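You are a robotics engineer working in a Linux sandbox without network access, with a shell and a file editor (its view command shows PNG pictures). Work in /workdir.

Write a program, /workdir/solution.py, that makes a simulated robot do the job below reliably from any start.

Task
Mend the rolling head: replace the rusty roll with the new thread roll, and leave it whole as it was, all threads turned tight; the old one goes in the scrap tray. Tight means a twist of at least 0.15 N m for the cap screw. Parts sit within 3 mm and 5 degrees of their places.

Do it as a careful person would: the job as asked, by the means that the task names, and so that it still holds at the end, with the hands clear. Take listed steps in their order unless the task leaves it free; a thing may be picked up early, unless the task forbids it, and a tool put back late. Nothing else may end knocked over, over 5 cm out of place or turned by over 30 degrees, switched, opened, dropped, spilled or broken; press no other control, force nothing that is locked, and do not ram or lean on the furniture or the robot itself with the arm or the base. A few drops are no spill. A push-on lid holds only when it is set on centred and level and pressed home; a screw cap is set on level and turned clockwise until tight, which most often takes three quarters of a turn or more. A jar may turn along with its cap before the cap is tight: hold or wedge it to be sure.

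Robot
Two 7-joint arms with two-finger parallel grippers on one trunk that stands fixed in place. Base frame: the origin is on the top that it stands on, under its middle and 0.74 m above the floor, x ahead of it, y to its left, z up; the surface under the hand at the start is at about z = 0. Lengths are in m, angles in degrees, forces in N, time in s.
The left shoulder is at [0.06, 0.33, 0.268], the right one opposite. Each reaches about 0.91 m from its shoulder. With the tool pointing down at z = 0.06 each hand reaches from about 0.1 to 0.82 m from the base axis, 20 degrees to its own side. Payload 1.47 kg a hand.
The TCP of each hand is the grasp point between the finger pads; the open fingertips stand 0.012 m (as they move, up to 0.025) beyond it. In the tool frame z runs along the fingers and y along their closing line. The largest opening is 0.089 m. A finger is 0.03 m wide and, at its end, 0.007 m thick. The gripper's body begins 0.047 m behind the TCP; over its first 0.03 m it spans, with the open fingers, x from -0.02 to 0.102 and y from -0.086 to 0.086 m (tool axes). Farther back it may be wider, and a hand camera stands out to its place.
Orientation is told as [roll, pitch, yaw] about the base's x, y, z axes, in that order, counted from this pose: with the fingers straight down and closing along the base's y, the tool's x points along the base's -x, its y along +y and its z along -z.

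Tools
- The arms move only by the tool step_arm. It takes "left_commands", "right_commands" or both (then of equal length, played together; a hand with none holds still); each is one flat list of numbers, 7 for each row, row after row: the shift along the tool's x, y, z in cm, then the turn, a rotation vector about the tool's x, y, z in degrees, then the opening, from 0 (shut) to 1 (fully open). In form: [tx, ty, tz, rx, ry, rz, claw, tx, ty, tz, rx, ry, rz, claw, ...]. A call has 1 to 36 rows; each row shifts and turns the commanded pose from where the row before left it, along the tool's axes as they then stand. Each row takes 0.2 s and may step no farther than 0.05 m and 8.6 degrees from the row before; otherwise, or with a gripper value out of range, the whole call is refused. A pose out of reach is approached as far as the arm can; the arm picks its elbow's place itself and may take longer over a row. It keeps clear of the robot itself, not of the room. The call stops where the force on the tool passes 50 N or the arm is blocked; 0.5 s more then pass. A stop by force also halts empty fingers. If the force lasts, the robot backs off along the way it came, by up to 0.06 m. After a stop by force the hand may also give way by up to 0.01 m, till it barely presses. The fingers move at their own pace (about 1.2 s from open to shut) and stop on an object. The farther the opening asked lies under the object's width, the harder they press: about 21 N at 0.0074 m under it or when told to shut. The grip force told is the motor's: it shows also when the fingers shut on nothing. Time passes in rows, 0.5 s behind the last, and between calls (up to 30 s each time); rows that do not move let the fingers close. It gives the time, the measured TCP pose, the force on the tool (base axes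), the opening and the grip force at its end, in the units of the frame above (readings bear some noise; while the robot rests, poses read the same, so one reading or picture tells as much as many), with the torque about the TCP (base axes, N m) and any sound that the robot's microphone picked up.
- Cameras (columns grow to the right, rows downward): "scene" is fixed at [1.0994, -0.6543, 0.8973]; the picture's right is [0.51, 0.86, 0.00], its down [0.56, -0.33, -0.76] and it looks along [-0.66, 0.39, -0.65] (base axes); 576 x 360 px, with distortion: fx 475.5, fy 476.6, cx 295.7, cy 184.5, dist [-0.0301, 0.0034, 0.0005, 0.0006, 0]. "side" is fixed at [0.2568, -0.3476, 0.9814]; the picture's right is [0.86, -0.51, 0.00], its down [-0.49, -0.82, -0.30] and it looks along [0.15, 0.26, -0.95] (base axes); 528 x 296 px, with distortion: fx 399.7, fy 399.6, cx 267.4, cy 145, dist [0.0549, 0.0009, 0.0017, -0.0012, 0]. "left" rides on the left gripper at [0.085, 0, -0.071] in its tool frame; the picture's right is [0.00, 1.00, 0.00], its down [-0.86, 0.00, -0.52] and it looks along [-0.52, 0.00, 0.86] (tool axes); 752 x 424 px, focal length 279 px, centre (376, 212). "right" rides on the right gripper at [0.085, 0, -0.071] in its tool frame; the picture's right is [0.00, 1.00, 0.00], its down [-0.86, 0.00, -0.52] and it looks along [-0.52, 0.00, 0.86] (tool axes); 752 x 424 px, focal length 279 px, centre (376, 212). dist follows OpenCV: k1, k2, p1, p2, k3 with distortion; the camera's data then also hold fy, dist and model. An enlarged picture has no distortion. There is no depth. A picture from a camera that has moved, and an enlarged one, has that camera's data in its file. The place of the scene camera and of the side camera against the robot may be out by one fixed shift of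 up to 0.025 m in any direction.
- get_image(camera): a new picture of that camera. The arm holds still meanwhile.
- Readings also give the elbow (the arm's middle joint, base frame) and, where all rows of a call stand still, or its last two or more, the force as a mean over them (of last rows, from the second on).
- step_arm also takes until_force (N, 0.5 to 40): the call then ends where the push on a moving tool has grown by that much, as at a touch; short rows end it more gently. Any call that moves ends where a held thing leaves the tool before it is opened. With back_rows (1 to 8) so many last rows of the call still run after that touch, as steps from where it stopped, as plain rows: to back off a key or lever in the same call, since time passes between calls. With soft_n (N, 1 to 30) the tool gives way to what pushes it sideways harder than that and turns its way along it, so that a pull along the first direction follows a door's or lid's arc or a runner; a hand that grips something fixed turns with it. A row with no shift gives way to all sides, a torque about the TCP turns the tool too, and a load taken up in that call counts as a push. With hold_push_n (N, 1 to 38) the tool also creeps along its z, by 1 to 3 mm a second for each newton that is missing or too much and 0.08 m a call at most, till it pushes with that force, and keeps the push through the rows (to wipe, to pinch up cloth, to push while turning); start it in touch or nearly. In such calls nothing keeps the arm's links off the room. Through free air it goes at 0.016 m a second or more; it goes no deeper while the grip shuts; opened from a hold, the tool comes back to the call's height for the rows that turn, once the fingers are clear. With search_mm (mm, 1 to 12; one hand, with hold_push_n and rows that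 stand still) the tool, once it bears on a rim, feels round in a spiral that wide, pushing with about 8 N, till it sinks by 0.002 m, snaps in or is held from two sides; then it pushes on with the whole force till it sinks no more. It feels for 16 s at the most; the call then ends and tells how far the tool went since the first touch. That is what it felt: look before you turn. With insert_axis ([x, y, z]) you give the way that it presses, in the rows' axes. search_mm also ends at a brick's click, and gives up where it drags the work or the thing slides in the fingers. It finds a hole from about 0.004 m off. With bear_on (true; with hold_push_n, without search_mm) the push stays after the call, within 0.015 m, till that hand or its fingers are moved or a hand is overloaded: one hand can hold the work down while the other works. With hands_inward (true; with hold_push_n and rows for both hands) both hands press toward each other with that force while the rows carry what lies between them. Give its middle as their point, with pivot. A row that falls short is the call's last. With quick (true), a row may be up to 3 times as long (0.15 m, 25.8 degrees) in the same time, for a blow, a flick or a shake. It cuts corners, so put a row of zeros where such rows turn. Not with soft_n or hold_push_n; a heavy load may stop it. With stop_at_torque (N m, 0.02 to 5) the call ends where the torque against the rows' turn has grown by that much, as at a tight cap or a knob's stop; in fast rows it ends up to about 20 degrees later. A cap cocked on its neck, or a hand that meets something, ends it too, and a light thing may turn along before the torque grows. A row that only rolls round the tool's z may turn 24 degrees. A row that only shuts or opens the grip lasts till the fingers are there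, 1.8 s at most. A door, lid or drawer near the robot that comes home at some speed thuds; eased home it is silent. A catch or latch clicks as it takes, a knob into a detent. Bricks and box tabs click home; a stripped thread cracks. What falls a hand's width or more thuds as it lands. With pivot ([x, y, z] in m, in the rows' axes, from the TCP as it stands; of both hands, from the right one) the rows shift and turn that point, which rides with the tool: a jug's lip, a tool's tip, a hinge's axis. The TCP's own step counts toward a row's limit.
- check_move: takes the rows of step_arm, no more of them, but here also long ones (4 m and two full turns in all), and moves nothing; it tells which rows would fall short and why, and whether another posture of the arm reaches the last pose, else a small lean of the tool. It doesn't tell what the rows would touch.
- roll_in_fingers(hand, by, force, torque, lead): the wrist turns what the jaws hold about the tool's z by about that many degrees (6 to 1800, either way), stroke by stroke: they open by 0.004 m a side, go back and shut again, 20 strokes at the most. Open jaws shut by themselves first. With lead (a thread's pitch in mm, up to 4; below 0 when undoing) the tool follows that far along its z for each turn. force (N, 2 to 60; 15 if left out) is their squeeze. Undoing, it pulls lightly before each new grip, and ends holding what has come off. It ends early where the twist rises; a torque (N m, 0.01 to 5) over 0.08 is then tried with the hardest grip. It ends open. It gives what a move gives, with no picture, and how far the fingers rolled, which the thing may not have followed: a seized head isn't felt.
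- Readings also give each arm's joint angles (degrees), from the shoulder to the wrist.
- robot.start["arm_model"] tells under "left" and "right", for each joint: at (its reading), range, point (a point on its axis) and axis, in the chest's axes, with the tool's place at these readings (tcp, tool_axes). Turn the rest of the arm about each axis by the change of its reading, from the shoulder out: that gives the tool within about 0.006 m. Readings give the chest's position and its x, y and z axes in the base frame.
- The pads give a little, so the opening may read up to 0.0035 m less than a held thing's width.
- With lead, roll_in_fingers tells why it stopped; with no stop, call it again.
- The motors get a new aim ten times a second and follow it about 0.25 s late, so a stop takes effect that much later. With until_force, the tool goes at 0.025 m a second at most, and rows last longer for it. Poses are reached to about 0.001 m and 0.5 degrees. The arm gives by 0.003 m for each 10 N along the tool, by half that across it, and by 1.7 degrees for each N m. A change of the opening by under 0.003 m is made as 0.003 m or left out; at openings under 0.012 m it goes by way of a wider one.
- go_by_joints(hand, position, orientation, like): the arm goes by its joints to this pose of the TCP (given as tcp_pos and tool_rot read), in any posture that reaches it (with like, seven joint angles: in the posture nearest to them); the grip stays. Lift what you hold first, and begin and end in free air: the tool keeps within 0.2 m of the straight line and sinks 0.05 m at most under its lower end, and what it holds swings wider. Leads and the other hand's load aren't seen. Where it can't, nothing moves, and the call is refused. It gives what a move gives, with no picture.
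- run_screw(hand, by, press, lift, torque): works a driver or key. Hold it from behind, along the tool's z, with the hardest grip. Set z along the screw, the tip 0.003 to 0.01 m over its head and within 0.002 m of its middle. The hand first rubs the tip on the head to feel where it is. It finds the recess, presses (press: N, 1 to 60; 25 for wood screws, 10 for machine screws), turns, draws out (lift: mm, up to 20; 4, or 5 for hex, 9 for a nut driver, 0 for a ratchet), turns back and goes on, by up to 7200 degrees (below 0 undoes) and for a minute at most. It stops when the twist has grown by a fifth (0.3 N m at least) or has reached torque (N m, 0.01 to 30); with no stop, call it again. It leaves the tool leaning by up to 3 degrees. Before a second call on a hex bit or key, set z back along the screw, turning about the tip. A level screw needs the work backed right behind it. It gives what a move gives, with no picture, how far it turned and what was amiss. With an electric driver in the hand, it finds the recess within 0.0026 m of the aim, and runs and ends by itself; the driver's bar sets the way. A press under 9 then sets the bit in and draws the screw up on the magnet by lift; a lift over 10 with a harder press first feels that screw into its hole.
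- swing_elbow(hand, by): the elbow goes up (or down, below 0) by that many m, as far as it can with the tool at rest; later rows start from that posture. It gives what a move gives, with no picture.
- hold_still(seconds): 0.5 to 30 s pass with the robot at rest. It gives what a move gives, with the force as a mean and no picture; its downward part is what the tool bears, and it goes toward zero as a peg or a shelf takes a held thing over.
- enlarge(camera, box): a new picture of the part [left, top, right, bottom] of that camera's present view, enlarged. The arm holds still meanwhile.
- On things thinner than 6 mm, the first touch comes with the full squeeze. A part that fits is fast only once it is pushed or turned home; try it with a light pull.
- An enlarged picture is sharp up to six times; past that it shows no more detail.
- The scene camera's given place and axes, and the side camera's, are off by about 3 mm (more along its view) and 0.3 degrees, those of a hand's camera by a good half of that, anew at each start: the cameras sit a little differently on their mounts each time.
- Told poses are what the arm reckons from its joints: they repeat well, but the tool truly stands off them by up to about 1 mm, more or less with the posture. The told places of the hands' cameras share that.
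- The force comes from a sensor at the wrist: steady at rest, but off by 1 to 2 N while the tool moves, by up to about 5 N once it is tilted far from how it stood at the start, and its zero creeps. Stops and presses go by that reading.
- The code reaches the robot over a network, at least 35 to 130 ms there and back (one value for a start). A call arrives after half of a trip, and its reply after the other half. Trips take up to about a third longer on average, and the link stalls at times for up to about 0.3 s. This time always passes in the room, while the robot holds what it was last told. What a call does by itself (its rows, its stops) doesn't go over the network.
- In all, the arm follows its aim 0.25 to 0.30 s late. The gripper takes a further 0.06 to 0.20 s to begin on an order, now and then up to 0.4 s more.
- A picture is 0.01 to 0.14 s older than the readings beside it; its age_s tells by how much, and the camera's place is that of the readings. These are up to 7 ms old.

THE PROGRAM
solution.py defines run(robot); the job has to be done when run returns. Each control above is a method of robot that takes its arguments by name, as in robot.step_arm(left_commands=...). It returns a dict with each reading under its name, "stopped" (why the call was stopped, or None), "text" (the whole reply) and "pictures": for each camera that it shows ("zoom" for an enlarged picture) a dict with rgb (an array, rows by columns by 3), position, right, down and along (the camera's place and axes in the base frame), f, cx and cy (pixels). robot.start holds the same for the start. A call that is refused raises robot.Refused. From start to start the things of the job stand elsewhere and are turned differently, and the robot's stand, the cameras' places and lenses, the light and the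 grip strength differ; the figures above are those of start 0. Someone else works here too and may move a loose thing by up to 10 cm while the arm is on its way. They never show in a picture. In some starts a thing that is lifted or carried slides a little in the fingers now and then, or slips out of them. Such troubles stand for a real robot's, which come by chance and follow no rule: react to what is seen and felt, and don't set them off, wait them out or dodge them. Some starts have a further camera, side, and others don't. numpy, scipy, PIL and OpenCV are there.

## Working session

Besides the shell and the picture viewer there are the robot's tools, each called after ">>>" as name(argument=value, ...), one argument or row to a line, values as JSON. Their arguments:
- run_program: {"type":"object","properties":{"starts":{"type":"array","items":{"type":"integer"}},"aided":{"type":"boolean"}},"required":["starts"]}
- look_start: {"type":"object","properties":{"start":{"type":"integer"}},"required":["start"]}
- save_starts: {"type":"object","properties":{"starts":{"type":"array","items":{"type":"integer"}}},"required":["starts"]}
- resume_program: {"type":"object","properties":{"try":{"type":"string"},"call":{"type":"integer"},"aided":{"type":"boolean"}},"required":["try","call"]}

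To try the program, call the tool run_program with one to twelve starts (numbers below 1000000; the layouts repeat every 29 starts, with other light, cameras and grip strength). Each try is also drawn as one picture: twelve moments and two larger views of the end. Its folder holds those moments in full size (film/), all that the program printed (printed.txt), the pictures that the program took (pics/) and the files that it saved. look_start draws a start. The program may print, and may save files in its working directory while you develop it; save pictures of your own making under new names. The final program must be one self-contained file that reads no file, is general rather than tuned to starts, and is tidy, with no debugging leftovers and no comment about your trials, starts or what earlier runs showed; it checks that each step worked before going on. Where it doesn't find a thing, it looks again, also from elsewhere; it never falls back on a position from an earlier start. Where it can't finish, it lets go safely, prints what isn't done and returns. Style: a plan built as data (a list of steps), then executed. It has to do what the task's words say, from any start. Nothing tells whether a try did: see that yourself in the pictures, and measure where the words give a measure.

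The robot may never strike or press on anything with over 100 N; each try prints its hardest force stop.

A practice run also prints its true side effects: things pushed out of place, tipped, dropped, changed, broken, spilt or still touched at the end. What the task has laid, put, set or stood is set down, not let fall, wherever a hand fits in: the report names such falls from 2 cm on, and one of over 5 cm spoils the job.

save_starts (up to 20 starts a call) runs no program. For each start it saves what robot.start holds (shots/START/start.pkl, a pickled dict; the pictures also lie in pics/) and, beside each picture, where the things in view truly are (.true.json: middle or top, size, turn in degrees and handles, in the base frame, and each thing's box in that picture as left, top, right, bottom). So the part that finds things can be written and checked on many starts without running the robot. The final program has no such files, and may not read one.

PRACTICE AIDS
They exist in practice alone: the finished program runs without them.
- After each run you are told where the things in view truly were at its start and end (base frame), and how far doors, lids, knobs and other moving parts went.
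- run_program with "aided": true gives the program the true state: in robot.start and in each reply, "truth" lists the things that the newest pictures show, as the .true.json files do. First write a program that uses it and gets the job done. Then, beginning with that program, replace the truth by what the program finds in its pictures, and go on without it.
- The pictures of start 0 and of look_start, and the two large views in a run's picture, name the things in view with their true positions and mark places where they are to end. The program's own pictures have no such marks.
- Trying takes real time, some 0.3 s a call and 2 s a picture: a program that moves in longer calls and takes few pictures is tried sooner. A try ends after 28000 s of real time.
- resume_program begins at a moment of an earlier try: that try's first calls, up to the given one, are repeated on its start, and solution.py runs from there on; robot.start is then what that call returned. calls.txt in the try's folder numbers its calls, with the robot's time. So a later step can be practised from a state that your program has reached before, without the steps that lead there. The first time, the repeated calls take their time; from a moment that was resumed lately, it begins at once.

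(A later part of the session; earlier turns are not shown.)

View /workdir/view/t.png

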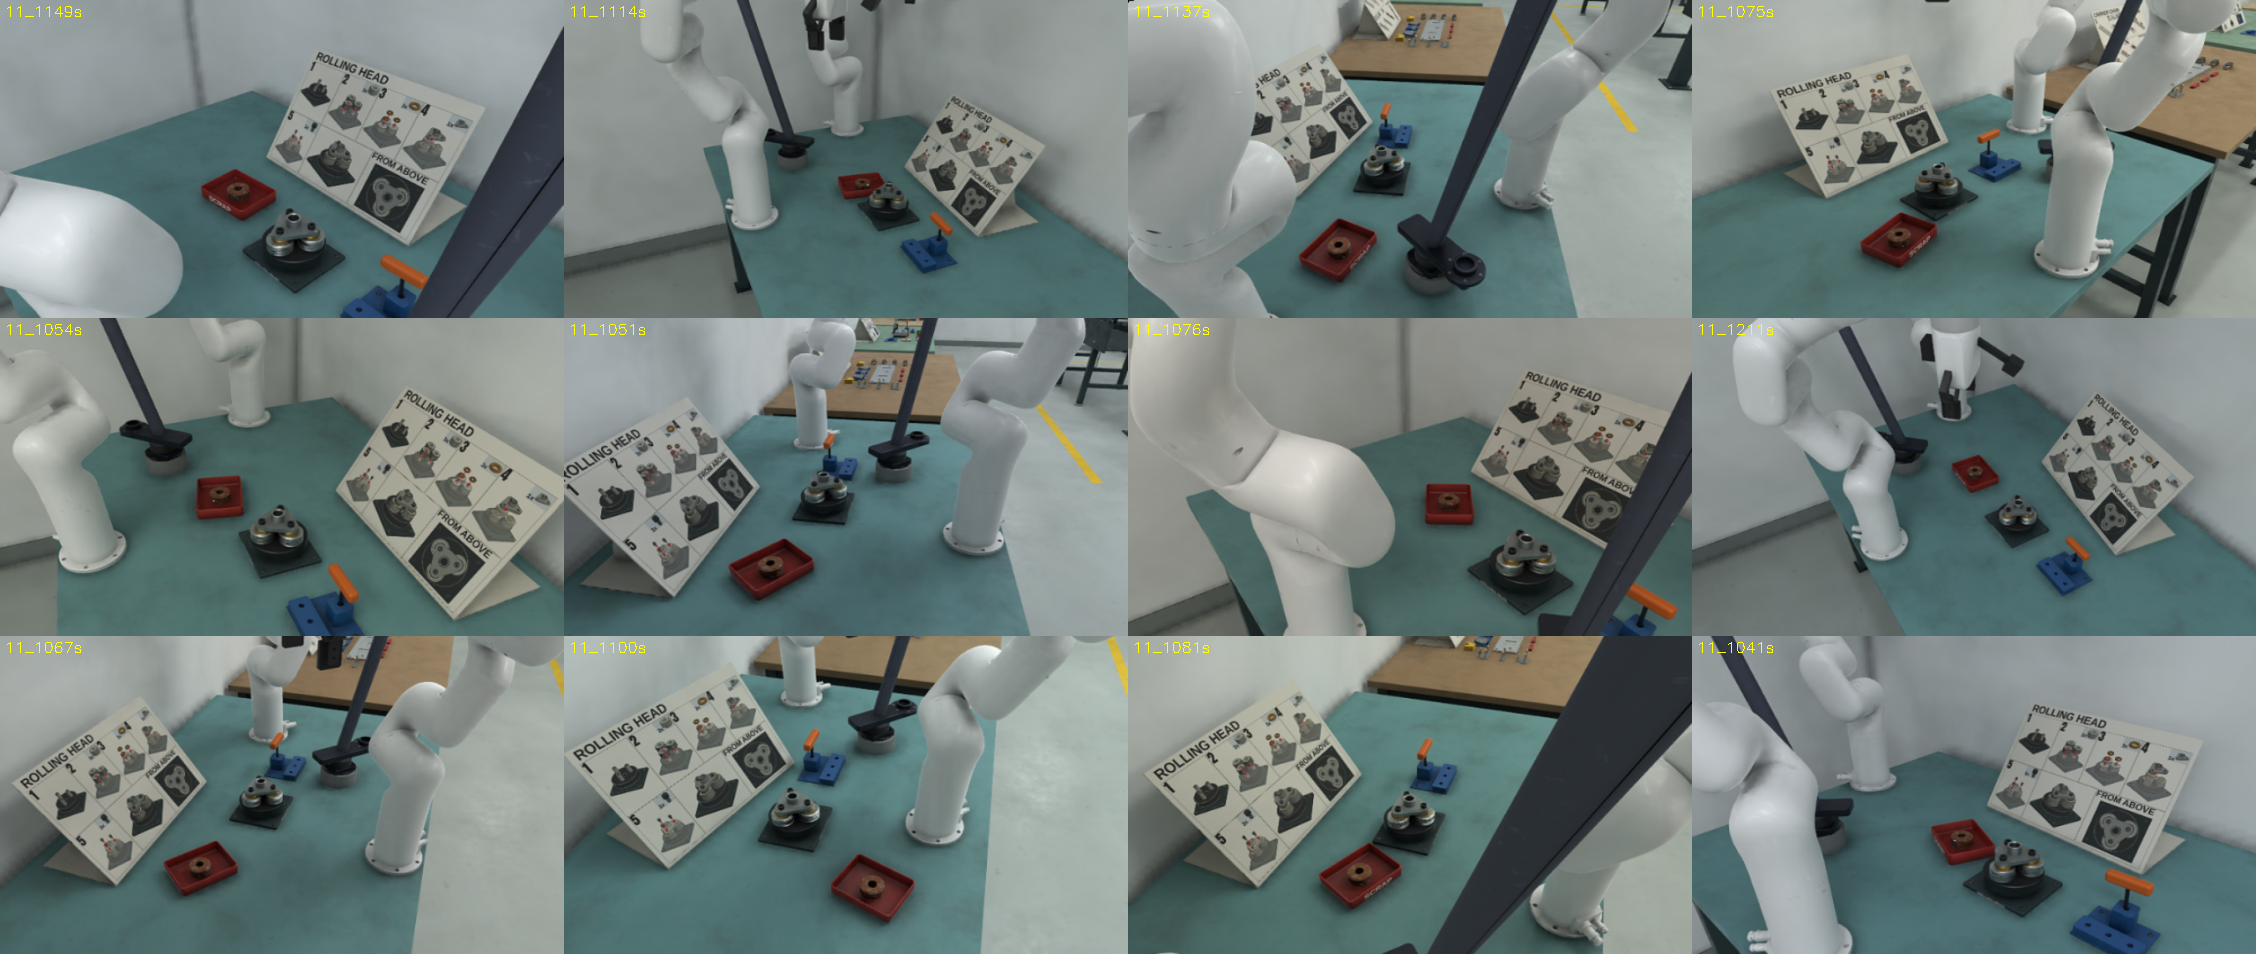

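```bash
cd /workdir && cmp solution.py final_071.py && echo same && wc -l solution.py && ls runs | tail -30 && for s in 071_start1050 071_start1055 071_start1057 073_start20417 073_start66990 073_start104729; do echo == $s; cat runs/$s/printed.txt | head; ls runs/$s; done
```

```text
same
1986 solution.py
070_start1043
070_start1044
070_start1045
070_start1046
070_start1047
071_start1048
071_start1049
071_start1050
071_start1051
071_start1052
071_start1053
071_start1054
071_start1055
071_start1056
071_start1057
071_start1058
071_start1059
072_start1040
073_start104729
073_start20417
073_start250313
073_start31766
073_start45082
073_start512081
073_start58231
073_start66990
073_start73514
073_start777019
073_start88107
073_start91355
== 071_start1050
The rolling head is mended.
calls.txt
film
film.png
pics
printed.txt
solution.py
== 071_start1055
The rolling head is mended.
calls.txt
film
film.png
pics
printed.txt
solution.py
== 071_start1057
The rolling head is mended.
calls.txt
film
film.png
pics
printed.txt
solution.py
== 073_start20417
The rolling head is mended.
calls.txt
film
film.png
pics
printed.txt
solution.py
== 073_start66990
The rolling head is mended.
calls.txt
film
film.png
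pics
printed.txt
solution.py
== 073_start104729
The rolling head is mended.
calls.txt
film
film.png
pics
printed.txt
solution.py
```

```bash
cd /workdir && cat solution.py | head -400
```

```text
"""Mend the rolling head: swap its rusty thread roll for the new one.

The cap screws are spun out with the fingers and ride in the front plate while it is
lifted off.  The plate waits, swung aside, on the other two pins, and the washer on the
table.  The rusty roll goes into the scrap tray; the new roll, the washer and the plate
go on; the screws are spun in and tightened with the hex key, which then goes back into
its holder.  Everything is found with the hand cameras.

Lengths are in m, angles in degrees, forces in N.
"""
from collections import namedtuple
from contextlib import suppress
from dataclasses import dataclass

import cv2
import numpy as np
from scipy import ndimage
from scipy.optimize import least_squares
from scipy.signal import find_peaks
from scipy.spatial.transform import Rotation


class Trouble(Exception):
    """A step did not work out."""


class OutOfReach(Trouble):
    """The hands do not get to a place."""


# ---------------------------------------------------------------- geometry

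UP = np.array([0.0, 0.0, 1.0])
TOOL_DOWN = np.diag([-1.0, 1.0, -1.0])


def unit(angle):
    return np.stack([np.cos(np.radians(angle)), np.sin(np.radians(angle))], axis=-1)


def bearing(v):
    return np.degrees(np.arctan2(v[..., 1], v[..., 0]))


def distance(a, b):
    """Distance as seen from above."""
    return np.linalg.norm(np.asarray(a)[..., :2] - np.asarray(b)[..., :2], axis=-1)


def wrap(angle, period=360.0):
    return (angle + period / 2) % period - period / 2


def at(xy, z):
    """The point or points at this height over xy."""
    xy = np.asarray(xy, float)
    return np.stack(np.broadcast_arrays(xy[..., 0], xy[..., 1], z), axis=-1)


def spiral(step, count):
    """A level offset for each further try: none at first, then all round and ever wider."""
    return at(step * np.sqrt(count) * unit(137.0 * count), 0.0)


def lattice(*ticks):
    """All points with these values along each axis."""
    return np.stack(np.meshgrid(*ticks, indexing="ij"), axis=-1)


def turn(axis, angle):
    """Rotation matrix or matrices about one axis."""
    vectors = np.radians(angle)[..., None] * np.eye(3)["xyz".index(axis)]
    return Rotation.from_rotvec(vectors).as_matrix()


def turn_between(a, b):
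    """The rotation vector, in a's axes and degrees, that takes axes a to axes b."""
    return Rotation.from_matrix(a.T @ b).as_rotvec(degrees=True)


def pointing_down(yaw, pitch=0.0):
    """Tool axes for fingers down at this yaw, then pitched about their closing line."""
    return turn("z", yaw) @ TOOL_DOWN @ turn("y", pitch)


def yaw_and_pitch(axes):
    yaw = bearing(axes[:, 1]) - 90
    rest = pointing_down(yaw).T @ axes
    return yaw, np.degrees(np.arctan2(rest[0, 2], rest[0, 0]))


# ---------------------------------------------------------------- the arms

SHOULDERS = {"left": np.array([0.06, 0.33]), "right": np.array([0.06, -0.33])}
FULL_GAP = 0.0889
MAX_ROWS = 36
ROW_TURN = 8.0
WRIST_RANGE = (25.0, 335.0)             # tool yaw, counted from the arm's own heading
GIVE = np.array([0.00015, 0.00015, 0.0003])     # m for each N, in tool axes
SHOULDER_GAP = 0.22                     # the hand passes its own shoulder no nearer
TRUNK_GAP = 0.2                         # so far from the trunk it can turn freely
EASY_REACH, REACH, LEANING_REACH = 0.62, 0.72, 0.84     # from the shoulder
ELBOW_STRAY = 0.08
CLEAR_HEIGHT = 0.13                     # the things of the job are all lower
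TALL = 0.29                             # and so is whatever else stands on the table
LOOKOUT_HEIGHT = 0.38
CAMERA_AT = np.array([0.085, 0.0, -0.071])
CAMERA_AXES = np.array([[0.0, 1.0, 0.0], [-0.855, 0.0, -0.519], [-0.519, 0.0, 0.855]])
CAMERA_FOCAL, PICTURE_SIZE = 279.0, np.array([752, 424])


def fingertip(gap):
    """How far the fingertips stand beyond the TCP; the fingers swing on links."""
    return 0.0254 - 0.0542 + float(np.sqrt(0.0542 ** 2 - ((gap - 0.018) / 2) ** 2))


class Arm:
    """One arm: its latest readings, the pose that it was last told, and its camera."""

    def __init__(self, robot, side):
        self.robot, self.side, self.shoulder = robot, side, SHOULDERS[side]
        self._read(robot.start)
        self.aim, self.aim_axes, self.claw = self.pos, self.axes, 1.0
        self.rest = self.force, self.moment     # as last read in free air
        self.hang = 0.0                 # how far a held thing reaches below the TCP
        self.parked = False
        self.cramped = False            # the last travel fell short
        self.camera_at = CAMERA_AT
        self.table_colour = None

    def _read(self, reply):
        def reading(name):
            return np.array(reply[f"{self.side}_{name}"], float)

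        self.pos = reading("tcp_pos")
        self.axes = Rotation.from_euler("xyz", reading("tool_rot"), degrees=True).as_matrix() @ TOOL_DOWN
        self.force, self.moment = reading("wrist_force"), reading("moment")
        self.gap = float(reading("finger_gap"))
        self.last_joint, self.elbow = reading("joint angles")[6], reading("elbow")

    def _rows(self, poses):
        pos, axes, rows = self.aim, self.aim_axes, []
        for next_pos, next_axes, claw in poses:
            rows += [*(axes.T @ (next_pos - pos) * 100), *turn_between(axes, next_axes), claw]
            pos, axes = next_pos, next_axes
        return {f"{self.side}_commands": [round(float(value), 5) for value in rows]}

    def play(self, poses, **options):
        """Run through (position, axes, claw) poses, one a row; False if that was cut short."""
        self.parked = False
        for first in range(0, len(poses), MAX_ROWS):
            batch = poses[first:first + MAX_ROWS]
            reply = self.robot.step_arm(**self._rows(batch), **options)
            self._read(reply)
            self.aim, self.aim_axes, self.claw = batch[-1]
            if reply["stopped"]:
                self.aim = self.pos - self.given()
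                self.aim_axes = self.axes
                return False
        return True

    def push(self):
        """The force that meets the tool."""
        return self.force - self.rest[0]

    def given(self):
        """How far the tool has given way to that force."""
        return self.axes @ (GIVE * (self.push() @ self.axes))

    def torque_about(self, point):
        """The torque that meets the tool about the upright through this point, in N m."""
        return float((self.moment - self.rest[1] + np.cross(self.pos - point, self.push()))[2])

    def _arrived(self):
        """In free air: is the tool about at its aim?  Also keeps the reckoned aim from drifting."""
        miss, twist = self.pos - self.aim, turn_between(self.aim_axes, self.axes)
        off = max(np.linalg.norm(miss) / 0.002, np.linalg.norm(twist) / 1.5)
        share = 0.25 if off < 1 else 1.0
        if off < 1:
            self.rest = self.force, self.moment
        self.aim = self.aim + share * miss
        self.aim_axes = self.aim_axes @ Rotation.from_rotvec(share * twist, degrees=True).as_matrix()
        return off < 2

    def _straight(self, pos, axes, step):
        twist = turn_between(self.aim_axes, self.aim_axes if axes is None else axes)
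        count = 1 + int(max(np.linalg.norm(pos - self.aim) / step, np.linalg.norm(twist) / ROW_TURN))
        return [(self.aim + share * (pos - self.aim),
                 self.aim_axes @ Rotation.from_rotvec(share * twist, degrees=True).as_matrix(),
                 self.claw) for share in np.arange(1, count + 1) / count]

    def move(self, pos, axes=None, step=0.02):
        """A straight move through free air."""
        return self.play(self._straight(pos, axes, step)) and self._arrived()

    def feel(self, pos, axes=None, step=0.004, limit=7.0):
        """A slow straight move that ends at a touch; True if the tool got all the way."""
        self.play(self._straight(pos, axes, step), until_force=limit)
        return np.linalg.norm(self.pos - pos) < 0.002

    def press(self, pos, axes=None):
        """A short move that goes on against a touch, as far as the arm gives."""
        self.play(self._straight(pos, axes, 0.003))

    def set_gap(self, gap):
        self.play([(self.aim, self.aim_axes, min(1.0, gap / FULL_GAP))])

    def heading(self, pos):
        return bearing(np.asarray(pos)[..., :2] - self.shoulder)

    def wrist(self, pos, yaw):
        return (yaw - self.heading(pos)) % 360

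    def wrist_now(self):
        return self.wrist(self.aim, yaw_and_pitch(self.aim_axes)[0])

    def in_turn(self, wrists):
        """These turns of the wrist, in order from the nearer end."""
        return sorted(wrists, reverse=bool(self.wrist_now() > 180))

    def over(self, pos, z, nearest, farthest):
        """The point at this height over pos, kept within this range of the shoulder and off the trunk."""
        out = np.clip(distance(pos, self.shoulder), nearest, farthest)
        x, y = self.shoulder + out * unit(self.heading(pos))
        return np.array([max(x, np.sqrt(max(TRUNK_GAP ** 2 - y ** 2, 0.0))), y, z])

    def wrist_allows(self, pos, yaw):
        return WRIST_RANGE[0] <= self.wrist(pos, yaw) <= WRIST_RANGE[1]

    def route(self, pos, yaw, pitch, step=0.04, row_turn=ROW_TURN, hop=False):
        """The point to rise to, and the poses from there to above pos, with the wrist in its range."""
        lowest = pos[2] if hop else CLEAR_HEIGHT + max(self.hang, fingertip(0.018))
        heights = np.clip([self.aim[2], pos[2]], lowest, LOOKOUT_HEIGHT)
        heights[0] = max(heights[0], min(heights[1], LOOKOUT_HEIGHT - 0.05))
        shares, start = np.linspace(0, 1, 400), self.aim[:2] - self.shoulder
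        way = np.linspace(start * min(1.0, EASY_REACH / np.hypot(*start)), pos[:2] - self.shoulder, 400)
        radii = np.linalg.norm(way, axis=1)
        way *= np.maximum(1, min(SHOULDER_GAP, radii[0], radii[-1]) / radii)[:, None]
        points = at(way + self.shoulder, np.interp(shares, [0, 1], heights))
        wrist_now = 180 + self.last_joint * np.sign(self.shoulder[1])
        wrist_now += wrap(self.wrist_now() - wrist_now)
        yaws = self.heading(points) + np.interp(shares, [0, 1], [wrist_now, self.wrist(pos, yaw)])
        pitches = np.interp(shares, [0, 1], [yaw_and_pitch(self.aim_axes)[1], pitch])
        rows = np.cumsum(np.maximum(np.linalg.norm(np.diff(points, axis=0), axis=1) / step,
                                    np.hypot(np.diff(yaws), np.diff(pitches)) / row_turn) + 1e-9)
        picks = np.searchsorted(rows, np.linspace(0, rows[-1], int(rows[-1] * 1.05) + 2)[1:] - 1e-12) + 1
        return points[0], [(points[i], pointing_down(yaws[i], pitches[i]), self.claw) for i in picks]

    def reaches(self, pos, yaw, pitch=0.0):
        """Can the hand get there, and a little farther towards the limits of its reach?"""
        if not self.wrist_allows(pos, yaw):
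            return False
        outward = 0.01 if distance(pos, self.shoulder) > EASY_REACH else -0.005
        pos = pos + at(outward * unit(self.heading(pos)), -0.005)
        top, poses = self.route(pos, yaw, pitch, step=0.1, row_turn=30.0)
        poses = [(top, self.aim_axes, self.claw), *poses, (pos, *poses[-1][1:])]
        return "fall short" not in self.robot.check_move(**self._rows(poses))["text"]

    def travel(self, pos, yaw, pitch=0.0, hop=False):
        """Go to pos or, where that is low and this is more than a hop, to the clear height above it."""
        if self.cramped and self.aim[0] < TRUNK_GAP:
            self.move(np.array([TRUNK_GAP, *self.aim[1:]]))
        top, poses = self.route(pos, yaw, pitch, 0.03 if self.hang else 0.04, hop=hop)
        if abs(top[2] - self.aim[2]) > 0.002 and not self.play(self._straight(top, None, 0.03)):
            return False
        self._right_elbow()
        played = self.play(self._straight(*poses[0][:2], 0.045) + poses[1:])
        self.cramped = played and not self._arrived()
        if self.cramped or not played:
            return False
        self._right_elbow()
        return pos[2] < self.aim[2] + 0.005 or self.move(pos, step=0.04)

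    def _right_elbow(self):
        """Bring an elbow that has swung out back up: the arm is less true with it out."""
        if abs((self.elbow[:2] - self.shoulder) @ unit(self.heading(self.pos) + 90)) > ELBOW_STRAY:
            self._read(self.robot.swing_elbow(hand=self.side, by=0.3))

    def park(self):
        """Fold up high in front of the shoulder, out of the other arm's way."""
        pos = at(self.shoulder + [0.23, 0.0], 0.55)
        for _ in range(2):
            if not self.parked:
                self.travel(pos, 180.0)
                self.parked = np.linalg.norm(self.pos - pos) < 0.03
        return self.parked

    def _view(self, picture):
        return View(picture, self.pos + self.axes @ self.camera_at, self.table_colour)

    def look(self):
        return self._view(self.robot.get_image(camera=self.side)["pictures"][self.side])

    def look_closely(self, point, radius):
        """An enlarged picture of what lies within radius of the point."""
        local = CAMERA_AXES @ ((point - self.pos) @ self.axes - self.camera_at)
        half = PICTURE_SIZE / 2 * np.clip(CAMERA_FOCAL * radius / local[2] / 212, 1 / 5, 1)
        middle = np.clip(PICTURE_SIZE / 2 + CAMERA_FOCAL * local[:2] / local[2], half, PICTURE_SIZE - half)
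        box = [int(round(value)) for value in (*(middle - half), *(middle + half))]
        return self._view(self.robot.enlarge(camera=self.side, box=box)["pictures"]["zoom"])


# ---------------------------------------------------------------- pictures

STRONG_EDGE = 0.025
NEAR, FAR, ABOVE = (1, 0), (-1, 0), (0, 1)      # the side that an edge shows from: outward, upward

# Colours as ranges of hue, saturation and value.
COLOURS = {
    "red": ((-20, 11), (0.26, 1.0), (0.08, 1.0)),
    "orange": ((11, 30), (0.42, 1.0), (0.5, 1.0)),
    "shaded orange": ((11, 30), (0.5, 1.0), (0.35, 1.0)),
    "handle": ((5, 36), (0.3, 1.0), (0.12, 1.0)),
    "rust": ((9, 31), (0.25, 1.0), (0.1, 0.65)),
    "bronze": ((32, 56), (0.38, 1.0), (0.2, 1.0)),
    "blue": ((200, 240), (0.42, 1.0), (0.15, 1.0)),
}


def tint(rgb):
    """Colour without brightness: the logarithms of red and of blue over green."""
    tone = np.log(cv2.GaussianBlur(rgb.astype(np.float32), (0, 0), 0.8) + 4)
    return tone[..., [0, 2]] - tone[..., 1:2]


def table_colour(views):
    """Tint and brightness of the table: the commonest colour in the views that is not grey."""
    tints = np.vstack([tint(view.rgb)[::4, ::4].reshape(-1, 2) for view in views])
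    greens = np.concatenate([view.rgb[::4, ::4, 1].ravel() for view in views])
    coloured = (np.hypot(*tints.T) > 0.18) & (greens > 50)
    counts, *bins = np.histogram2d(*tints[coloured].T, bins=60, range=[[-1.2, 1.2]] * 2)
    peak = np.unravel_index(ndimage.gaussian_filter(counts, 1).argmax(), counts.shape)
    near = np.hypot(*(tints - [bins[0][peak[0]] + 0.02, bins[1][peak[1]] + 0.02]).T) < 0.15
    return np.median(tints[near], axis=0), float(np.median(greens[near]))


def sample(image, pixels):
    """The image's values at these pixels, 0 outside it."""
    flat = np.clip(pixels, -9, 9000).reshape(-1, 2).astype(np.float32)
    padded = np.pad(flat, ((0, -len(flat) % 1024), (0, 0))).reshape(-1, 1024, 2)
    values = cv2.remap(image, padded, None, cv2.INTER_LINEAR).reshape(-1, *image.shape[2:])
    return values[:len(flat)].reshape(pixels.shape[:-1] + image.shape[2:])


class View:
    """One picture, the place that it was taken from, and the table's colour in that camera."""

    def __init__(self, picture, eye, table):
        self.rgb, self.eye, self.table = picture["rgb"], eye, table
        self.axes = np.array([picture[name] for name in ("right", "down", "along")], float)
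        self.focal = picture["f"]
        self.centre = np.array([picture["cx"], picture["cy"]], float)
        self._tensors = {}

    def project(self, points):
        local = (np.asarray(points, float) - self.eye) @ self.axes.T
        return self.centre + self.focal * local[..., :2] / np.maximum(local[..., 2:], 1e-3)

    def shows(self, pixels):
        height, width = self.rgb.shape[:2]
        return np.all((pixels >= 2) & (pixels <= [width - 3, height - 3]), axis=-1)

    def mask(self, colour):
        """1 where the picture has this colour, else 0."""
        rgb = cv2.GaussianBlur(self.rgb.astype(np.float32) / 255, (0, 0), 0.7)
        if colour in COLOURS:
            hsv = cv2.cvtColor(rgb, cv2.COLOR_RGB2HSV)
            hsv[..., 0] = (hsv[..., 0] + 30) % 360 - 30
            low, high = np.array(COLOURS[colour]).T
            return np.all((hsv >= low) & (hsv <= high), axis=2).astype(np.float32)
        tints, brightness = tint(self.rgb), rgb[..., 1] * 255 / self.table[1]
        table = (np.linalg.norm(tints - self.table[0], axis=2) < 0.16) & (brightness > 0.3)
        grey = ~table & (np.linalg.norm(tints, axis=2) < 0.3)
        masks = {"table": table, "steel": grey & (brightness > 0.8), "dark": brightness < 0.72,
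                 "black": ~table & (np.linalg.norm(tints, axis=2) < 0.45) & (brightness < 0.6)}
        return masks[colour].astype(np.float32)

    def edge_strength(self, pixels, normals, blur=0):
        """How much more the colour changes across an edge at these pixels than along it."""
        if blur not in self._tensors:
            tone = cv2.GaussianBlur(np.sqrt(self.rgb.astype(np.float32) / 255), (0, 0), 0.8)
            gx, gy = (cv2.Sobel(tone, cv2.CV_32F, i, 1 - i, scale=0.125) for i in (1, 0))
            tensor = np.dstack([(gx * gx - gy * gy).mean(2), (2 * gx * gy).mean(2)])
            if blur:
                size = np.linalg.norm(tensor, axis=2, keepdims=True) + 1e-12
                tensor = cv2.GaussianBlur(tensor / size * np.tanh(size / STRONG_EDGE ** 2), (0, 0), blur)
            self._tensors[blur] = tensor
        tensor = sample(self._tensors[blur], pixels)
        nx, ny = normals[..., 0], normals[..., 1]
        return tensor[..., 0] * (nx * nx - ny * ny) + tensor[..., 1] * 2 * nx * ny


def level_edge(points, out, seen):
    """Points on a level edge with this outward side, as rows of (point, tangent, facing)."""
    return np.stack(np.broadcast_arrays(points, np.cross(UP, out), seen[0] * out + seen[1] * UP), axis=1)


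def rim(radius, z, seen=ABOVE, centre=(0.0, 0.0), arc=(0.0, 360.0)):
    count = max(4, int(radius * np.radians(arc[1] - arc[0]) / 0.0012))
    out = at(unit(arc[0] + (np.arange(count) + 0.5) * (arc[1] - arc[0]) / count), 0.0)
```

```bash
cd /workdir && cat tools/build.sh && cat tools/l.sh && sed -n '1500,1986p' solution.py
```

```text
#!/bin/bash
# build.sh [final|extra files]
cd /workdir
if [ "$1" = final ]; then cat src/[a-z]_*.py > solution.py; else cat src/[a-z]_*.py tools/trace.py "$@" > solution.py; fi
python3 -c "import ast;ast.parse(open('solution.py').read())" && wc -l solution.py
#!/bin/bash
# l.sh RUN [FROM] [TO] [WIDTH]: compact log
sed -n "/${2:-.}/,/${3:-^NEVER}/p" /workdir/runs/$1/log.txt | sed -E 's/^ *[0-9.]+ //; s/  +/ /g; s/(left|right) hand //; s/out of reach, approached as far as the arm can/OOR/; s/would fall short/short/; s/the force on the tool changed by as much as was asked.*/touch/; s/; the commanded.*//; s/row [0-9, ]+\(row [0-9]+: the arm would//' | grep -v -E "swing_elbow|stops so far: [0-9]$|twist|> (search|examine|try_to_take)|examine -> True|truth|try_to_take -> " | cut -c1-${4:-120}
    def find_key(self):
        """The key's place in its holder; a key that has fallen is first put back there."""
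        for _ in range(TRIES):
            self.use(self.main)
            above = at(self.places[HOLDER].pos, 0.18)
            self.go_over_key(above, self.arm.heading(above) + WRISTS)
            place = fit_oblong(self.arm.look(), KEY, above)
            if place:
                self.places.pop(FALLEN_KEY, None)
                self.places[KEY] = self.places[HOLDER] = place
                return place
            if self.key_yaw is None:
                self.search(KEY)
                self.places[HOLDER] = self.places[KEY]
            else:
                self.restore_key()
        raise Trouble("the hex key is not to be had from its holder")

    def take_key(self):
        arm = self.main
        for _ in range(TRIES):
            place = self.find_key()
            pos = at(place.pos, HOLDER_FLOOR + KEY_LENGTH - KEY_DEPTH)
            yaw = self.go_over_key(pos, place.yaw + np.array([0, 180]))
            arm.set_gap(0.04)
            place = fit_oblong(arm.look(), KEY, place.pos) or place
            pos, yaw = at(place.pos, pos[2]), yaw + wrap(place.yaw - yaw, 180)
            self.key_yaw = yaw if self.key_yaw is None else self.key_yaw
            arm.move(pos + 0.05 * UP, pointing_down(yaw))
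            arm.feel(pos, step=0.005)
            if arm.pos[2] < pos[2] + 0.012:
                arm.set_gap(0.0)
            if abs(arm.gap - KEY.grip.width) < 0.004:
                self.set_hold(KeyHold(KEY, np.array([0, 0, arm.pos[2] - HOLDER_FLOOR - KEY_LENGTH, 0, 0])))
                arm.feel(arm.aim + (HOLDER_TOP + 0.005) * UP, step=0.005, limit=14.0)
                if self.still_has_key():
                    return
            self.let_go(0.04)
        raise Trouble("the hex key cannot be picked up")

    def still_has_key(self):
        if self.is_lost():
            self.set_hold(None)
            self.places[FALLEN_KEY] = Place(at(self.arm.pos, 0.0))
        return bool(self.hold)

    def measure_key(self):
        """Measure how the key sits, with bare table behind its tip; False if that fails or it is lost."""
        if not self.hold:
            return False
        arm, height = self.arm, 0.24
        sight = self.hold.pose(self.hold.values)[0] - arm.camera_at
        behind = arm.camera_at[0] + sight[0] * (height - arm.camera_at[2]) / sight[2]
        for spot in self.room.free_spots(WASHER, arm.pos, [arm]):
            yaw = arm.heading(spot) + np.clip(arm.wrist_now(), 60, 300)
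            pos = at(spot[:2] + behind * unit(yaw), height)
            if not arm.reaches(pos, yaw):
                continue
            self.go(pos, yaw)
            if not self.still_has_key():
                break
            if self.hold.measure(arm):
                self.set_hold(self.hold)
                return True
        return False

    def holster(self):
        """Stand the held key in its holder, turned as nearly as may be as it stood, unless it is lost."""
        arm, hold, hole = self.arm, self.hold, self.places[HOLDER].pos
        for attempt in range(2 * TRIES):
            self.measure_key()
            if not self.hold:
                return
            yaws = self.key_yaw - hold.spin + np.array([0, 180, 20, -20, 160, -160, 45, -45, 135, -135])
            yaw = next((yaw for yaw in yaws
                        if arm.reaches(hold.tool_at(at(hole, HOLDER_FLOOR), yaw)[0], yaw, hold.pitch)), None)
            if yaw is None:
                break
            above, axes = hold.tool_at(at(hole, HOLDER_TOP + 0.028), yaw)
            self.go(above, yaw, hold.pitch)
            arm.move(above, axes)
            if not self.still_has_key():
                return
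            seen = fit_standing(arm.look_closely(at(hole, HOLDER_TOP), 0.025), HOLDER, hole, 0.008)
            nudge = turn("z", yaw - 137.0) @ spiral(0.002, attempt)
            pos, _ = hold.tool_at(at(seen.pos if seen else hole, HOLDER_FLOOR) + nudge, yaw)
            arm.move(at(pos, above[2] - 0.005))
            arm.feel(pos - 0.002 * UP, limit=10.0)
            if not self.still_has_key() or arm.pos[2] < pos[2] + 0.028:
                self.let_go(hold.thing.grip.width + 0.022)
                return
            arm.move(arm.aim + 0.03 * UP, step=0.01)
        raise Trouble("the hex key does not go back into its holder")

    def put_key_back(self):
        for _ in range(TRIES):
            self.holster()
            if abs(wrap(self.find_key().yaw - self.key_yaw, 180)) < 15:
                return
            self.take_key()
        raise Trouble("the hex key does not stand in its holder as it did")

    # A fallen key.

    def restore_key(self):
        """Pick the fallen key up by its handle's ends, swivel it upright and stand it in its holder."""
        self.places.setdefault(FALLEN_KEY, Place(self.places[HOLDER].pos))
        self.search(FALLEN_KEY)
        for _ in range(TRIES):
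            if self.places[FALLEN_KEY].axis[2] < 0.7:
                self.drag(FALLEN_KEY)
        self.take_squarely(FALLEN_KEY)
        self.swivel_key()
        if self.measure_key() and abs(self.hold.tilt) < 40:
            self.holster()
        elif self.hold:
            self.set_down_here()

    def swivel_key(self):
        """Push the level key's tip against a side of the holder until it hangs down from the fingers."""
        arm, flat, hole = self.arm, self.hold, self.places[HOLDER].pos
        handle = (flat.pose(flat.values)[0] + flat.values[:3]) / 2 * [1, 0, 1]
        side = 1 if abs(wrap(flat.spin)) < 90 else -1       # along which the shaft points: the tool's x or -x
        self.set_hold(EndHold(FALLEN_KEY, np.array([*handle, 0.0, 90.0])))

        def pitch(share):
            return -min(1.0, 2 - 2 * share) * (flat.tilt + side * (90 - SWIVEL))

        def pose(yaw, share, short=0.0):
            way, axes = -side * unit(yaw), pointing_down(yaw, pitch(share))
            tip = at(hole[:2] - (HOLDER_WIDTH / 2 + 0.002 + short) * way, HOLDER_TOP - 0.017)
            up, across = KEY_LENGTH * unit((1 - share) * SWIVEL)
            return tip + at(-across * way, up) - axes @ handle, axes

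        yaws = [yaw for yaw in self.key_yaw + np.arange(0, 360, 90) if arm.reaches(pose(yaw, 1)[0], yaw)]
        yaw = self.best_yaw(lambda yaw: pose(yaw, 0, 0.008)[0], yaws, FULL_GAP, [KEY, FALLEN_KEY, HOLDER],
                            lambda yaw: pitch(0))
        if yaw is None:
            raise Trouble("there is no room to swivel the hex key")
        start, axes = pose(yaw, 0, 0.008)
        self.go(start, yaw, pitch(0))
        if self.still_has_key():
            arm.move(start + 0.04 * UP, axes)
            arm.feel(start)
            arm.play([(*pose(yaw, share), 0.0) for share in np.linspace(0, 1, 17)], until_force=20.0)
            arm.move(arm.aim + at(0.008 * side * unit(yaw), 0.03), step=0.005)

    # Turning screws.

    def ready_key(self):
        """Have the key squarely in the fingers, and know just how it sits."""
        for _ in range(TRIES):
            if not self.hold:
                self.take_key()
            if self.measure_key() and self.hold.values[2] < 0.016 and abs(self.hold.tilt) < 6:
                return
            self.holster()
        raise Trouble("the hex key does not sit squarely in the fingers")

    def try_key(self, index, way, nudge):
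        """Set the key on a screw and turn it under a light push; True if that did its work."""
        arm, hold, screw = self.arm, self.hold, self.pin(index, SCREW_TOP) + nudge
        yaw = arm.heading(screw) + 180 - 75 * way

        def pose(angle, depth=KEY_BITE):
            return hold.tool_at(screw - depth * UP, yaw + way * angle)

        def twist():
            return -way * arm.torque_about(screw)

        self.go(pose(0)[0], yaw, hold.pitch)
        arm.move(*pose(0, -0.028))
        done = self.still_has_key() and arm.feel(*pose(0, -0.003)) and self.still_has_key()
        if done:
            arm.press(*pose(0))
            stiffens = not arm.play([(*pose(angle), 0.0) for angle in np.arange(4, 145, 4)],
                                    stop_at_torque=0.8 if way == UNDO else 0.2)
            angle = way * wrap(yaw_and_pitch(arm.axes)[0] - yaw)
            for _ in range(10 if stiffens and way == DO_UP else 0):
                if twist() < TIGHT:
                    angle += 3
                    arm.press(*pose(angle))
            done = twist() >= TIGHT if way == DO_UP else not stiffens and arm.push()[2] < 5.0
            arm.press(*pose(angle - 6))
        arm.feel(arm.aim + 0.02 * UP, step=0.005, limit=14.0)
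        self.still_has_key()
        return done

    def turn_with_key(self, index, way):
        for attempt in range(2 * TRIES):
            if attempt or not self.hold:
                self.ready_key()
            if self.try_key(index, way, spiral(0.0008, max(attempt - 1, 0))):
                return
        raise Trouble("the key does not turn the screw")


# ---------------------------------------------------------------- the job

PINCH_GAP, PINCH_TIPS, PINCH_OFFSET, PINCH_SWING = 0.0175, 0.0862, 0.0095, 62.0
STIFF = 0.08                # N m: a screw that resists so much is not running freely
HOME, OUT = 0.0015, 0.0052  # a screw that looks lower is down; one that looks higher may be free
SCREWS = range(3)
ASIDE = -60.0               # the plate, swung so far about pin 1, fits on pins 1 and 2 alone


class Job(KeyWork):
    """The steps of the plan."""

    def seat(self, thing, swung=0.0):
        """A part's place in the head; the plate may be swung about pin 1."""
        head, pivot = self.places[HEAD], self.pin(1, PLATE_SEAT)
        if thing is PLATE:
            return Place(pivot + turn("z", swung) @ (at(head.pos, PLATE_SEAT) - pivot), head.yaw + swung)
        return Place(self.pin(0, WASHER_SEAT if thing is WASHER else ROLL_SEAT), head.yaw)

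    # Looking.

    def survey(self):
        views, things = [], (HEAD, KEY, TRAY, NEW_ROLL)
        for out, inward in ((0.36, 30.0), (0.3, 0.0), (0.45, 50.0)):
            views += self.look_over_table(out, inward)
            missing = next((thing for thing in things if not self.spot(thing, views)), None)
            self.room = Room(views, self.places)
            if not missing:
                break
        else:
            raise Trouble(f"the {missing.name} is nowhere to be seen")
        self.places[HOLDER] = self.places[KEY]
        self.main = min(self.arms, key=lambda arm: max(
            abs(distance(self.places[thing].pos, arm.shoulder) - 0.41) + margin
            for thing, margin in ((HEAD, 0.06), (KEY, 0.0))))

    def measure_head(self):
        """Place the head, and the camera on its hand, from close views at four turns of the wrist."""
        self.use(self.main)
        arm = self.arm
        arm.set_gap(FULL_GAP)
        for _ in range(3):
            pos, views, tool_axes = self.places[HEAD].pos, [], []
            for wrist in arm.in_turn((60, 140, 220, 300)):
                self.go(pos, arm.heading(pos) + wrist)
                views.append(arm.look_closely(at(pos, PLATE_SEAT + 0.014), 0.05))
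                tool_axes.append(arm.axes)
            fit = fit_head(views, tool_axes, pos)
            if fit:
                break
            self.search(HEAD)
        else:
            raise Trouble("the head's front plate cannot be made out")
        head, shift = fit
        arm.camera_at = arm.camera_at + shift
        for view, axes in zip(views, tool_axes):
            view.eye = view.eye + axes @ shift
        self.places[HEAD] = head._replace(yaw=rustiest_side(views, head))
        self.places.update({thing: self.seat(thing) for thing in (RUSTY_ROLL, WASHER, PLATE)})

    def rise(self, edges, seat):
        """How far a part of the head stands above its seat; infinite if no view shows it there."""
        arm, pos = self.arm, self.places[HEAD].pos
        for wrist in (np.clip(arm.wrist_now(), *WRIST_RANGE), 120, 240):
            self.go(pos, arm.heading(pos) + wrist)
            rise = fit_rise(arm.look_closely(at(pos, PLATE_SEAT), 0.06), edges, seat)
            if rise is not None:
                return rise
        return np.inf

    def looks_seated(self, thing):
        self.arm.set_gap(FULL_GAP)
        return self.rise(thing.edges, self.seat(thing)) < 0.002

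    def is_on(self, thing, seat):
        """Was the thing last seen on this seat?"""
        miss = self.places[thing].pos - seat.pos
        return not self.hold and np.hypot(*miss[:2]) < 0.004 and -0.0038 < miss[2] < 0.0018

    def screw_rise(self, index):
        rise = self.rise(screw_edges(PINS[index]), self.seat(PLATE))
        if rise == np.inf:
            raise Trouble("a cap screw is missing from its hole")
        return rise

    # Screws, by the fingers.

    def spin(self, index, way, travel):
        """Turn a screw about this far along its thread.  Tells the end: "free", "stiff" or "turning".

        The pads hold the head near their edge so that they swing clear of the plate's boss.
        """
        arm, screw, outward = self.arm, self.pin(index), self.places[HEAD].yaw + 120 * index
        yaw = min(outward, outward + 180, key=lambda yaw: abs(arm.wrist(screw, yaw) - 180))
        ajar, lead = PINCH_GAP / FULL_GAP, 0.0004 if way == UNDO else -0.001

        def pose(swing, lift=0.0):
            pos = screw[:2] + PINCH_OFFSET * unit(outward + swing)
            return at(pos, PINCH_TIPS + fingertip(SCREW_WIDTH) + lift), pointing_down(yaw + swing)

        def swing_open(end):
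            poses = [(arm.aim, arm.aim_axes), *map(pose, np.linspace(swing, end, 7)[1:])]
            return [(pos, axes, ajar) for pos, axes in poses]

        self.go(pose(0)[0], yaw)
        arm.set_gap(PINCH_GAP)
        arm.move(*pose(0, 0.02))
        if not arm.feel(*pose(0)):
            self.let_go(PINCH_GAP)
            raise Trouble("the fingers do not get down beside the screw")
        swing, end, stiff = 0.0, "turning", 0
        needed = travel / (THREAD_PITCH * 2 * PINCH_SWING / 360)
        for stroke in range(1, round(needed) + 7):
            back, swing = swing_open(-way * PINCH_SWING), way * PINCH_SWING
            forth = [(*pose(swing * (2 * share - 1), lead * share), 0.0) for share in np.linspace(0, 1, 7)]
            if not arm.play([*back, back[-1], *forth], quick=True):
                break
            arm.aim = (arm.aim + arm.pos - arm.given()) / 2
            screw = screw + 0.3 * arm.given()
            stiff = stiff + 1 if -way * arm.torque_about(screw) > STIFF else 0
            if stiff == 2:
                end = "stiff"
                break
            if way == UNDO and stroke >= needed and not stiff and self.comes_free():
                end = "free"
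                break
        arm.press(arm.aim - lead * UP)
        arm.play(swing_open(0.0), quick=True)
        self.let_go(PINCH_GAP)
        return end

    def comes_free(self):
        """Does the pinched screw follow a light pull?  It is lowered again either way."""
        arm = self.arm
        start, before = arm.aim, arm.push()[2]
        arm.press(start + 0.002 * UP)
        pull = min(before, 0.0) - arm.push()[2]
        arm.press(start)
        return pull < 2.0 and before > -2.0

    def undo_screw(self, index):
        rise = 0.0
        for _ in range(TRIES):
            end = self.spin(index, UNDO, max(THREAD_LENGTH - rise, THREAD_PITCH))
            rise = self.screw_rise(index)
            if end == "free" and rise > OUT:
                return
            if rise < HOME:
                self.turn_with_key(index, UNDO)
                self.put_key_back()
        raise Trouble("the screw does not come out")

    def spin_in_screw(self, index):
        rise = self.screw_rise(index)
        for _ in range(TRIES):
            end = self.spin(index, DO_UP, THREAD_LENGTH if rise > OUT else rise)
            rise = self.screw_rise(index)
            if rise < HOME:
                return
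            if end == "stiff":
                self.spin(index, UNDO, max(THREAD_LENGTH - rise, THREAD_PITCH))
                rise = THREAD_LENGTH
        raise Trouble("the screw does not run in")

    def tighten_screw(self, index):
        self.turn_with_key(index, DO_UP)

    # Parts.

    def lift_plate(self):
        """Take the plate, with the loose screws in it; if it stays fast, a screw needs more turns."""
        for _ in range(3):
            if any(self.try_to_take(PLATE) or not self.is_on(PLATE, self.seat(PLATE)) for _ in range(2)):
                return
            for index in SCREWS:
                self.spin(index, UNDO, THREAD_PITCH)
        raise Trouble("the front plate does not come off")

    def lay_aside(self, thing):
        for _ in range(TRIES):
            self.take(thing)
            self.set_aside(self.pin(0) + at(0.12 * unit(self.places[HEAD].yaw), 0.0))
            if not self.places[thing].on_head:
                return
        raise Trouble(f"the {thing.name} does not get off the head")

    def find_tray(self):
        """The tray's place and the way of its long sides, as seen from above it."""
        arm = self.arm
        for _ in range(TRIES):
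            pos = self.places[TRAY].pos

            def above(yaw):
                return at(pos[:2] + 0.02 * unit(yaw), 0.21)

            yaw = self.best_yaw(above, arm.heading(pos) + WRISTS, 0.05, [])
            if yaw is None:
                break
            self.go(above(yaw), yaw)
            place = fit_oblong(arm.look(), TRAY, pos)
            if place:
                self.places[TRAY] = place
                return place
            self.search(TRAY)
        raise Trouble("the scrap tray cannot be reached")

    def scrap(self, thing):
        for _ in range(TRIES):
            self.take_squarely(thing)
            tray = self.find_tray()
            yaws = tray.yaw + np.array([90, 270])
            if self.check_hold() and self.try_to_set_down(at(tray.pos, TRAY_FLOOR), yaws, [TRAY]):
                self.search(thing)
            middle = self.places[thing].middle(thing)
            if not self.hold and middle[2] < 0.035 and distance(middle, self.find_tray().pos) < 0.04:
                return
        raise Trouble(f"the {thing.name} does not get into the tray")

    def put_on(self, thing, swung=0.0):
        """Fetch a part and slide it onto its pin, or its pins."""
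        seat = self.seat(thing, swung)
        for attempt in range(2 * TRIES):
            self.take_squarely(thing)
            yaws = seat.yaw - self.hold.spin + np.arange(0, 360, thing.period or 180)
            if thing is PLATE and self.arm.wrist_allows(seat.pos, yaws[0]):
                yaws = yaws[:1]
            yaw = self.carry_to(seat, yaws, [HEAD, PLATE, WASHER])
            hover, entered = self.hover(thing, seat), max(PIN_TOP - 0.008 - seat.pos[2], 0.001)
            foot = seat.pos + spiral(0.0008, attempt)
            short = None if yaw is None else self.lower(foot, yaw, hover, entered)
            if short is not None and short > 0.002:
                self.arm.feel(self.arm.aim + (hover - short) * UP, limit=14.0)
            elif short is not None:
                self.places[thing] = Place(seat.pos, yaw + self.hold.spin)
                self.let_go(thing.grip.width + 0.007)
                if swung or not self.looks_seated(thing):
                    self.search(thing)
            if self.is_on(thing, seat):
                return
        raise Trouble(f"the {thing.name} does not go onto its seat")

    # The end.

    def inspect(self):
        if not (self.looks_seated(PLATE) and all(self.screw_rise(index) < HOME for index in SCREWS)):
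            raise Trouble("the plate or a screw is not home")

    def clear_hands(self):
        if not self.arm.park():
            raise Trouble("the arm does not draw back")

    def leave_safely(self):
        """After a failure: put down what is held, in the best way that is left, and draw back."""
        ways = [self.put_key_back] if self.hold and self.hold.thing is KEY else []
        for way in ways + [self.set_aside, self.set_down_here]:
            with suppress(Trouble, self.arm.robot.Refused):
                if self.hold:
                    way()
        self.arm.park()


PLAN = [
    ("find the things on the table", Job.survey),
    ("measure the head", Job.measure_head),
    *[(f"undo cap screw {i + 1}", Job.undo_screw, i) for i in SCREWS],
    ("lift the front plate off", Job.lift_plate),
    ("rest the front plate on the other two pins", Job.put_on, PLATE, ASIDE),
    ("lay the washer aside", Job.lay_aside, WASHER),
    ("put the rusty roll in the scrap tray", Job.scrap, RUSTY_ROLL),
    ("put the new roll on", Job.put_on, NEW_ROLL),
    ("put the washer on", Job.put_on, WASHER),
    ("put the front plate on", Job.put_on, PLATE),
    *[(f"spin cap screw {i + 1} in", Job.spin_in_screw, i) for i in SCREWS],
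    *[(f"tighten cap screw {i + 1}", Job.tighten_screw, i) for i in SCREWS],
    ("put the hex key back", Job.put_key_back),
    ("inspect the head", Job.inspect),
    ("draw the hand back", Job.clear_hands),
]


def run(robot):
    job = Job(robot)
    for number, (_, action, *arguments) in enumerate(PLAN):
        try:
            action(job, *arguments)
        except (Trouble, robot.Refused) as trouble:
            print(f"Stopped: {trouble}.  Not done: " + "; ".join(step[0] for step in PLAN[number:]) + ".")
            job.leave_safely()
            return
    print("The rolling head is mended.")
```

```bash
cd /workdir && for s in 071_start1050 071_start1055 071_start1057 073_start20417 073_start66990 073_start104729 071_start1048; do echo == $s; grep -n "get_image" runs/$s/calls.txt | cut -c1-90; wc -l runs/$s/calls.txt; done
```

```text
== 071_start1050
6:6 12.8 s get_image
8:8 16.0 s get_image
10:10 19.2 s get_image
12:12 22.5 s get_image
18:18 36.3 s get_image
20:20 39.5 s get_image
22:22 42.8 s get_image
24:24 46.0 s get_image
182:182 471.6 s get_image
207:207 513.6 s get_image
211:211 517.3 s get_image
217:217 526.3 s get_image
219:219 529.6 s get_image
221:221 532.8 s get_image
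223:223 536.1 s get_image
255:255 600.5 s get_image
396:396 968.6 s get_image
400:400 973.0 s get_image
466:466 1078.5 s get_image
478 runs/071_start1050/calls.txt
== 071_start1055
6:6 12.7 s get_image
8:8 16.5 s get_image
10:10 19.5 s get_image
12:12 22.5 s get_image
17:17 35.9 s get_image
19:19 38.9 s get_image
21:21 42.0 s get_image
23:23 45.0 s get_image
181:181 455.5 s get_image
204:204 492.1 s get_image
208:208 494.8 s get_image
235:235 529.1 s get_image
246:246 544.5 s get_image
248:248 547.6 s get_image
251:251 551.7 s get_image
254:254 556.0 s get_image
266:266 582.8 s get_image
407:407 938.3 s get_image
411:411 942.0 s get_image
466:466 1022.1 s get_image
478 runs/071_start1055/calls.txt
== 071_start1057
7:7 13.2 s get_image
9:9 16.5 s get_image
11:11 19.7 s get_image
13:13 22.9 s get_image
19:19 37.1 s get_image
21:21 40.3 s get_image
23:23 43.5 s get_image
25:25 46.7 s get_image
184:184 489.2 s get_image
206:206 535.2 s get_image
210:210 538.5 s get_image
216:216 548.2 s get_image
218:218 551.5 s get_image
221:221 556.0 s get_image
224:224 560.7 s get_image
263:263 635.2 s get_image
404:404 999.2 s get_image
408:408 1004.2 s get_image
461:461 1079.4 s get_image
473 runs/071_start1057/calls.txt
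== 073_start20417
5:5 10.1 s get_image
7:7 13.3 s get_image
9:9 16.5 s get_image
12:12 20.9 s get_image
17:17 33.5 s get_image
19:19 36.7 s get_image
21:21 39.9 s get_image
23:23 43.1 s get_image
176:176 463.5 s get_image
199:199 502.9 s get_image
203:203 509.5 s get_image
209:209 516.4 s get_image
211:211 519.6 s get_image
214:214 524.3 s get_image
217:217 528.7 s get_image
255:255 609.1 s get_image
405:405 1019.8 s get_image
409:409 1023.5 s get_image
462:462 1100.7 s get_image
474 runs/073_start20417/calls.txt
== 073_start66990
5:5 10.1 s get_image
7:7 13.3 s get_image
9:9 16.4 s get_image
11:11 19.6 s get_image
17:17 31.2 s get_image
19:19 34.4 s get_image
21:21 37.5 s get_image
23:23 40.7 s get_image
177:177 457.0 s get_image
199:199 508.4 s get_image
214:214 524.0 s get_image
219:219 530.2 s get_image
221:221 533.4 s get_image
223:223 536.5 s get_image
225:225 539.7 s get_image
276:276 652.0 s get_image
302:302 688.5 s get_image
457:457 1118.2 s get_image
461:461 1122.0 s get_image
513:513 1199.0 s get_image
525 runs/073_start66990/calls.txt
== 073_start104729
7:7 13.5 s get_image
9:9 16.7 s get_image
11:11 19.9 s get_image
13:13 23.1 s get_image
19:19 37.2 s get_image
21:21 40.5 s get_image
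23:23 43.7 s get_image
25:25 46.9 s get_image
183:183 476.0 s get_image
205:205 516.4 s get_image
209:209 521.2 s get_image
235:235 558.8 s get_image
246:246 575.5 s get_image
248:248 578.7 s get_image
251:251 583.0 s get_image
255:255 588.5 s get_image
268:268 618.7 s get_image
424:424 1055.9 s get_image
428:428 1060.0 s get_image
482:482 1135.9 s get_image
494 runs/073_start104729/calls.txt
== 071_start1048
6:6 10.6 s get_image
8:8 13.7 s get_image
10:10 16.7 s get_image
12:12 19.8 s get_image
18:18 31.5 s get_image
20:20 34.5 s get_image
22:22 37.6 s get_image
24:24 40.6 s get_image
186:186 478.6 s get_image
208:208 523.7 s get_image
212:212 527.5 s get_image
241:241 567.5 s get_image
398:398 998.8 s get_image
402:402 1003.8 s get_image
455:455 1076.7 s get_image
467 runs/071_start1048/calls.txt
```

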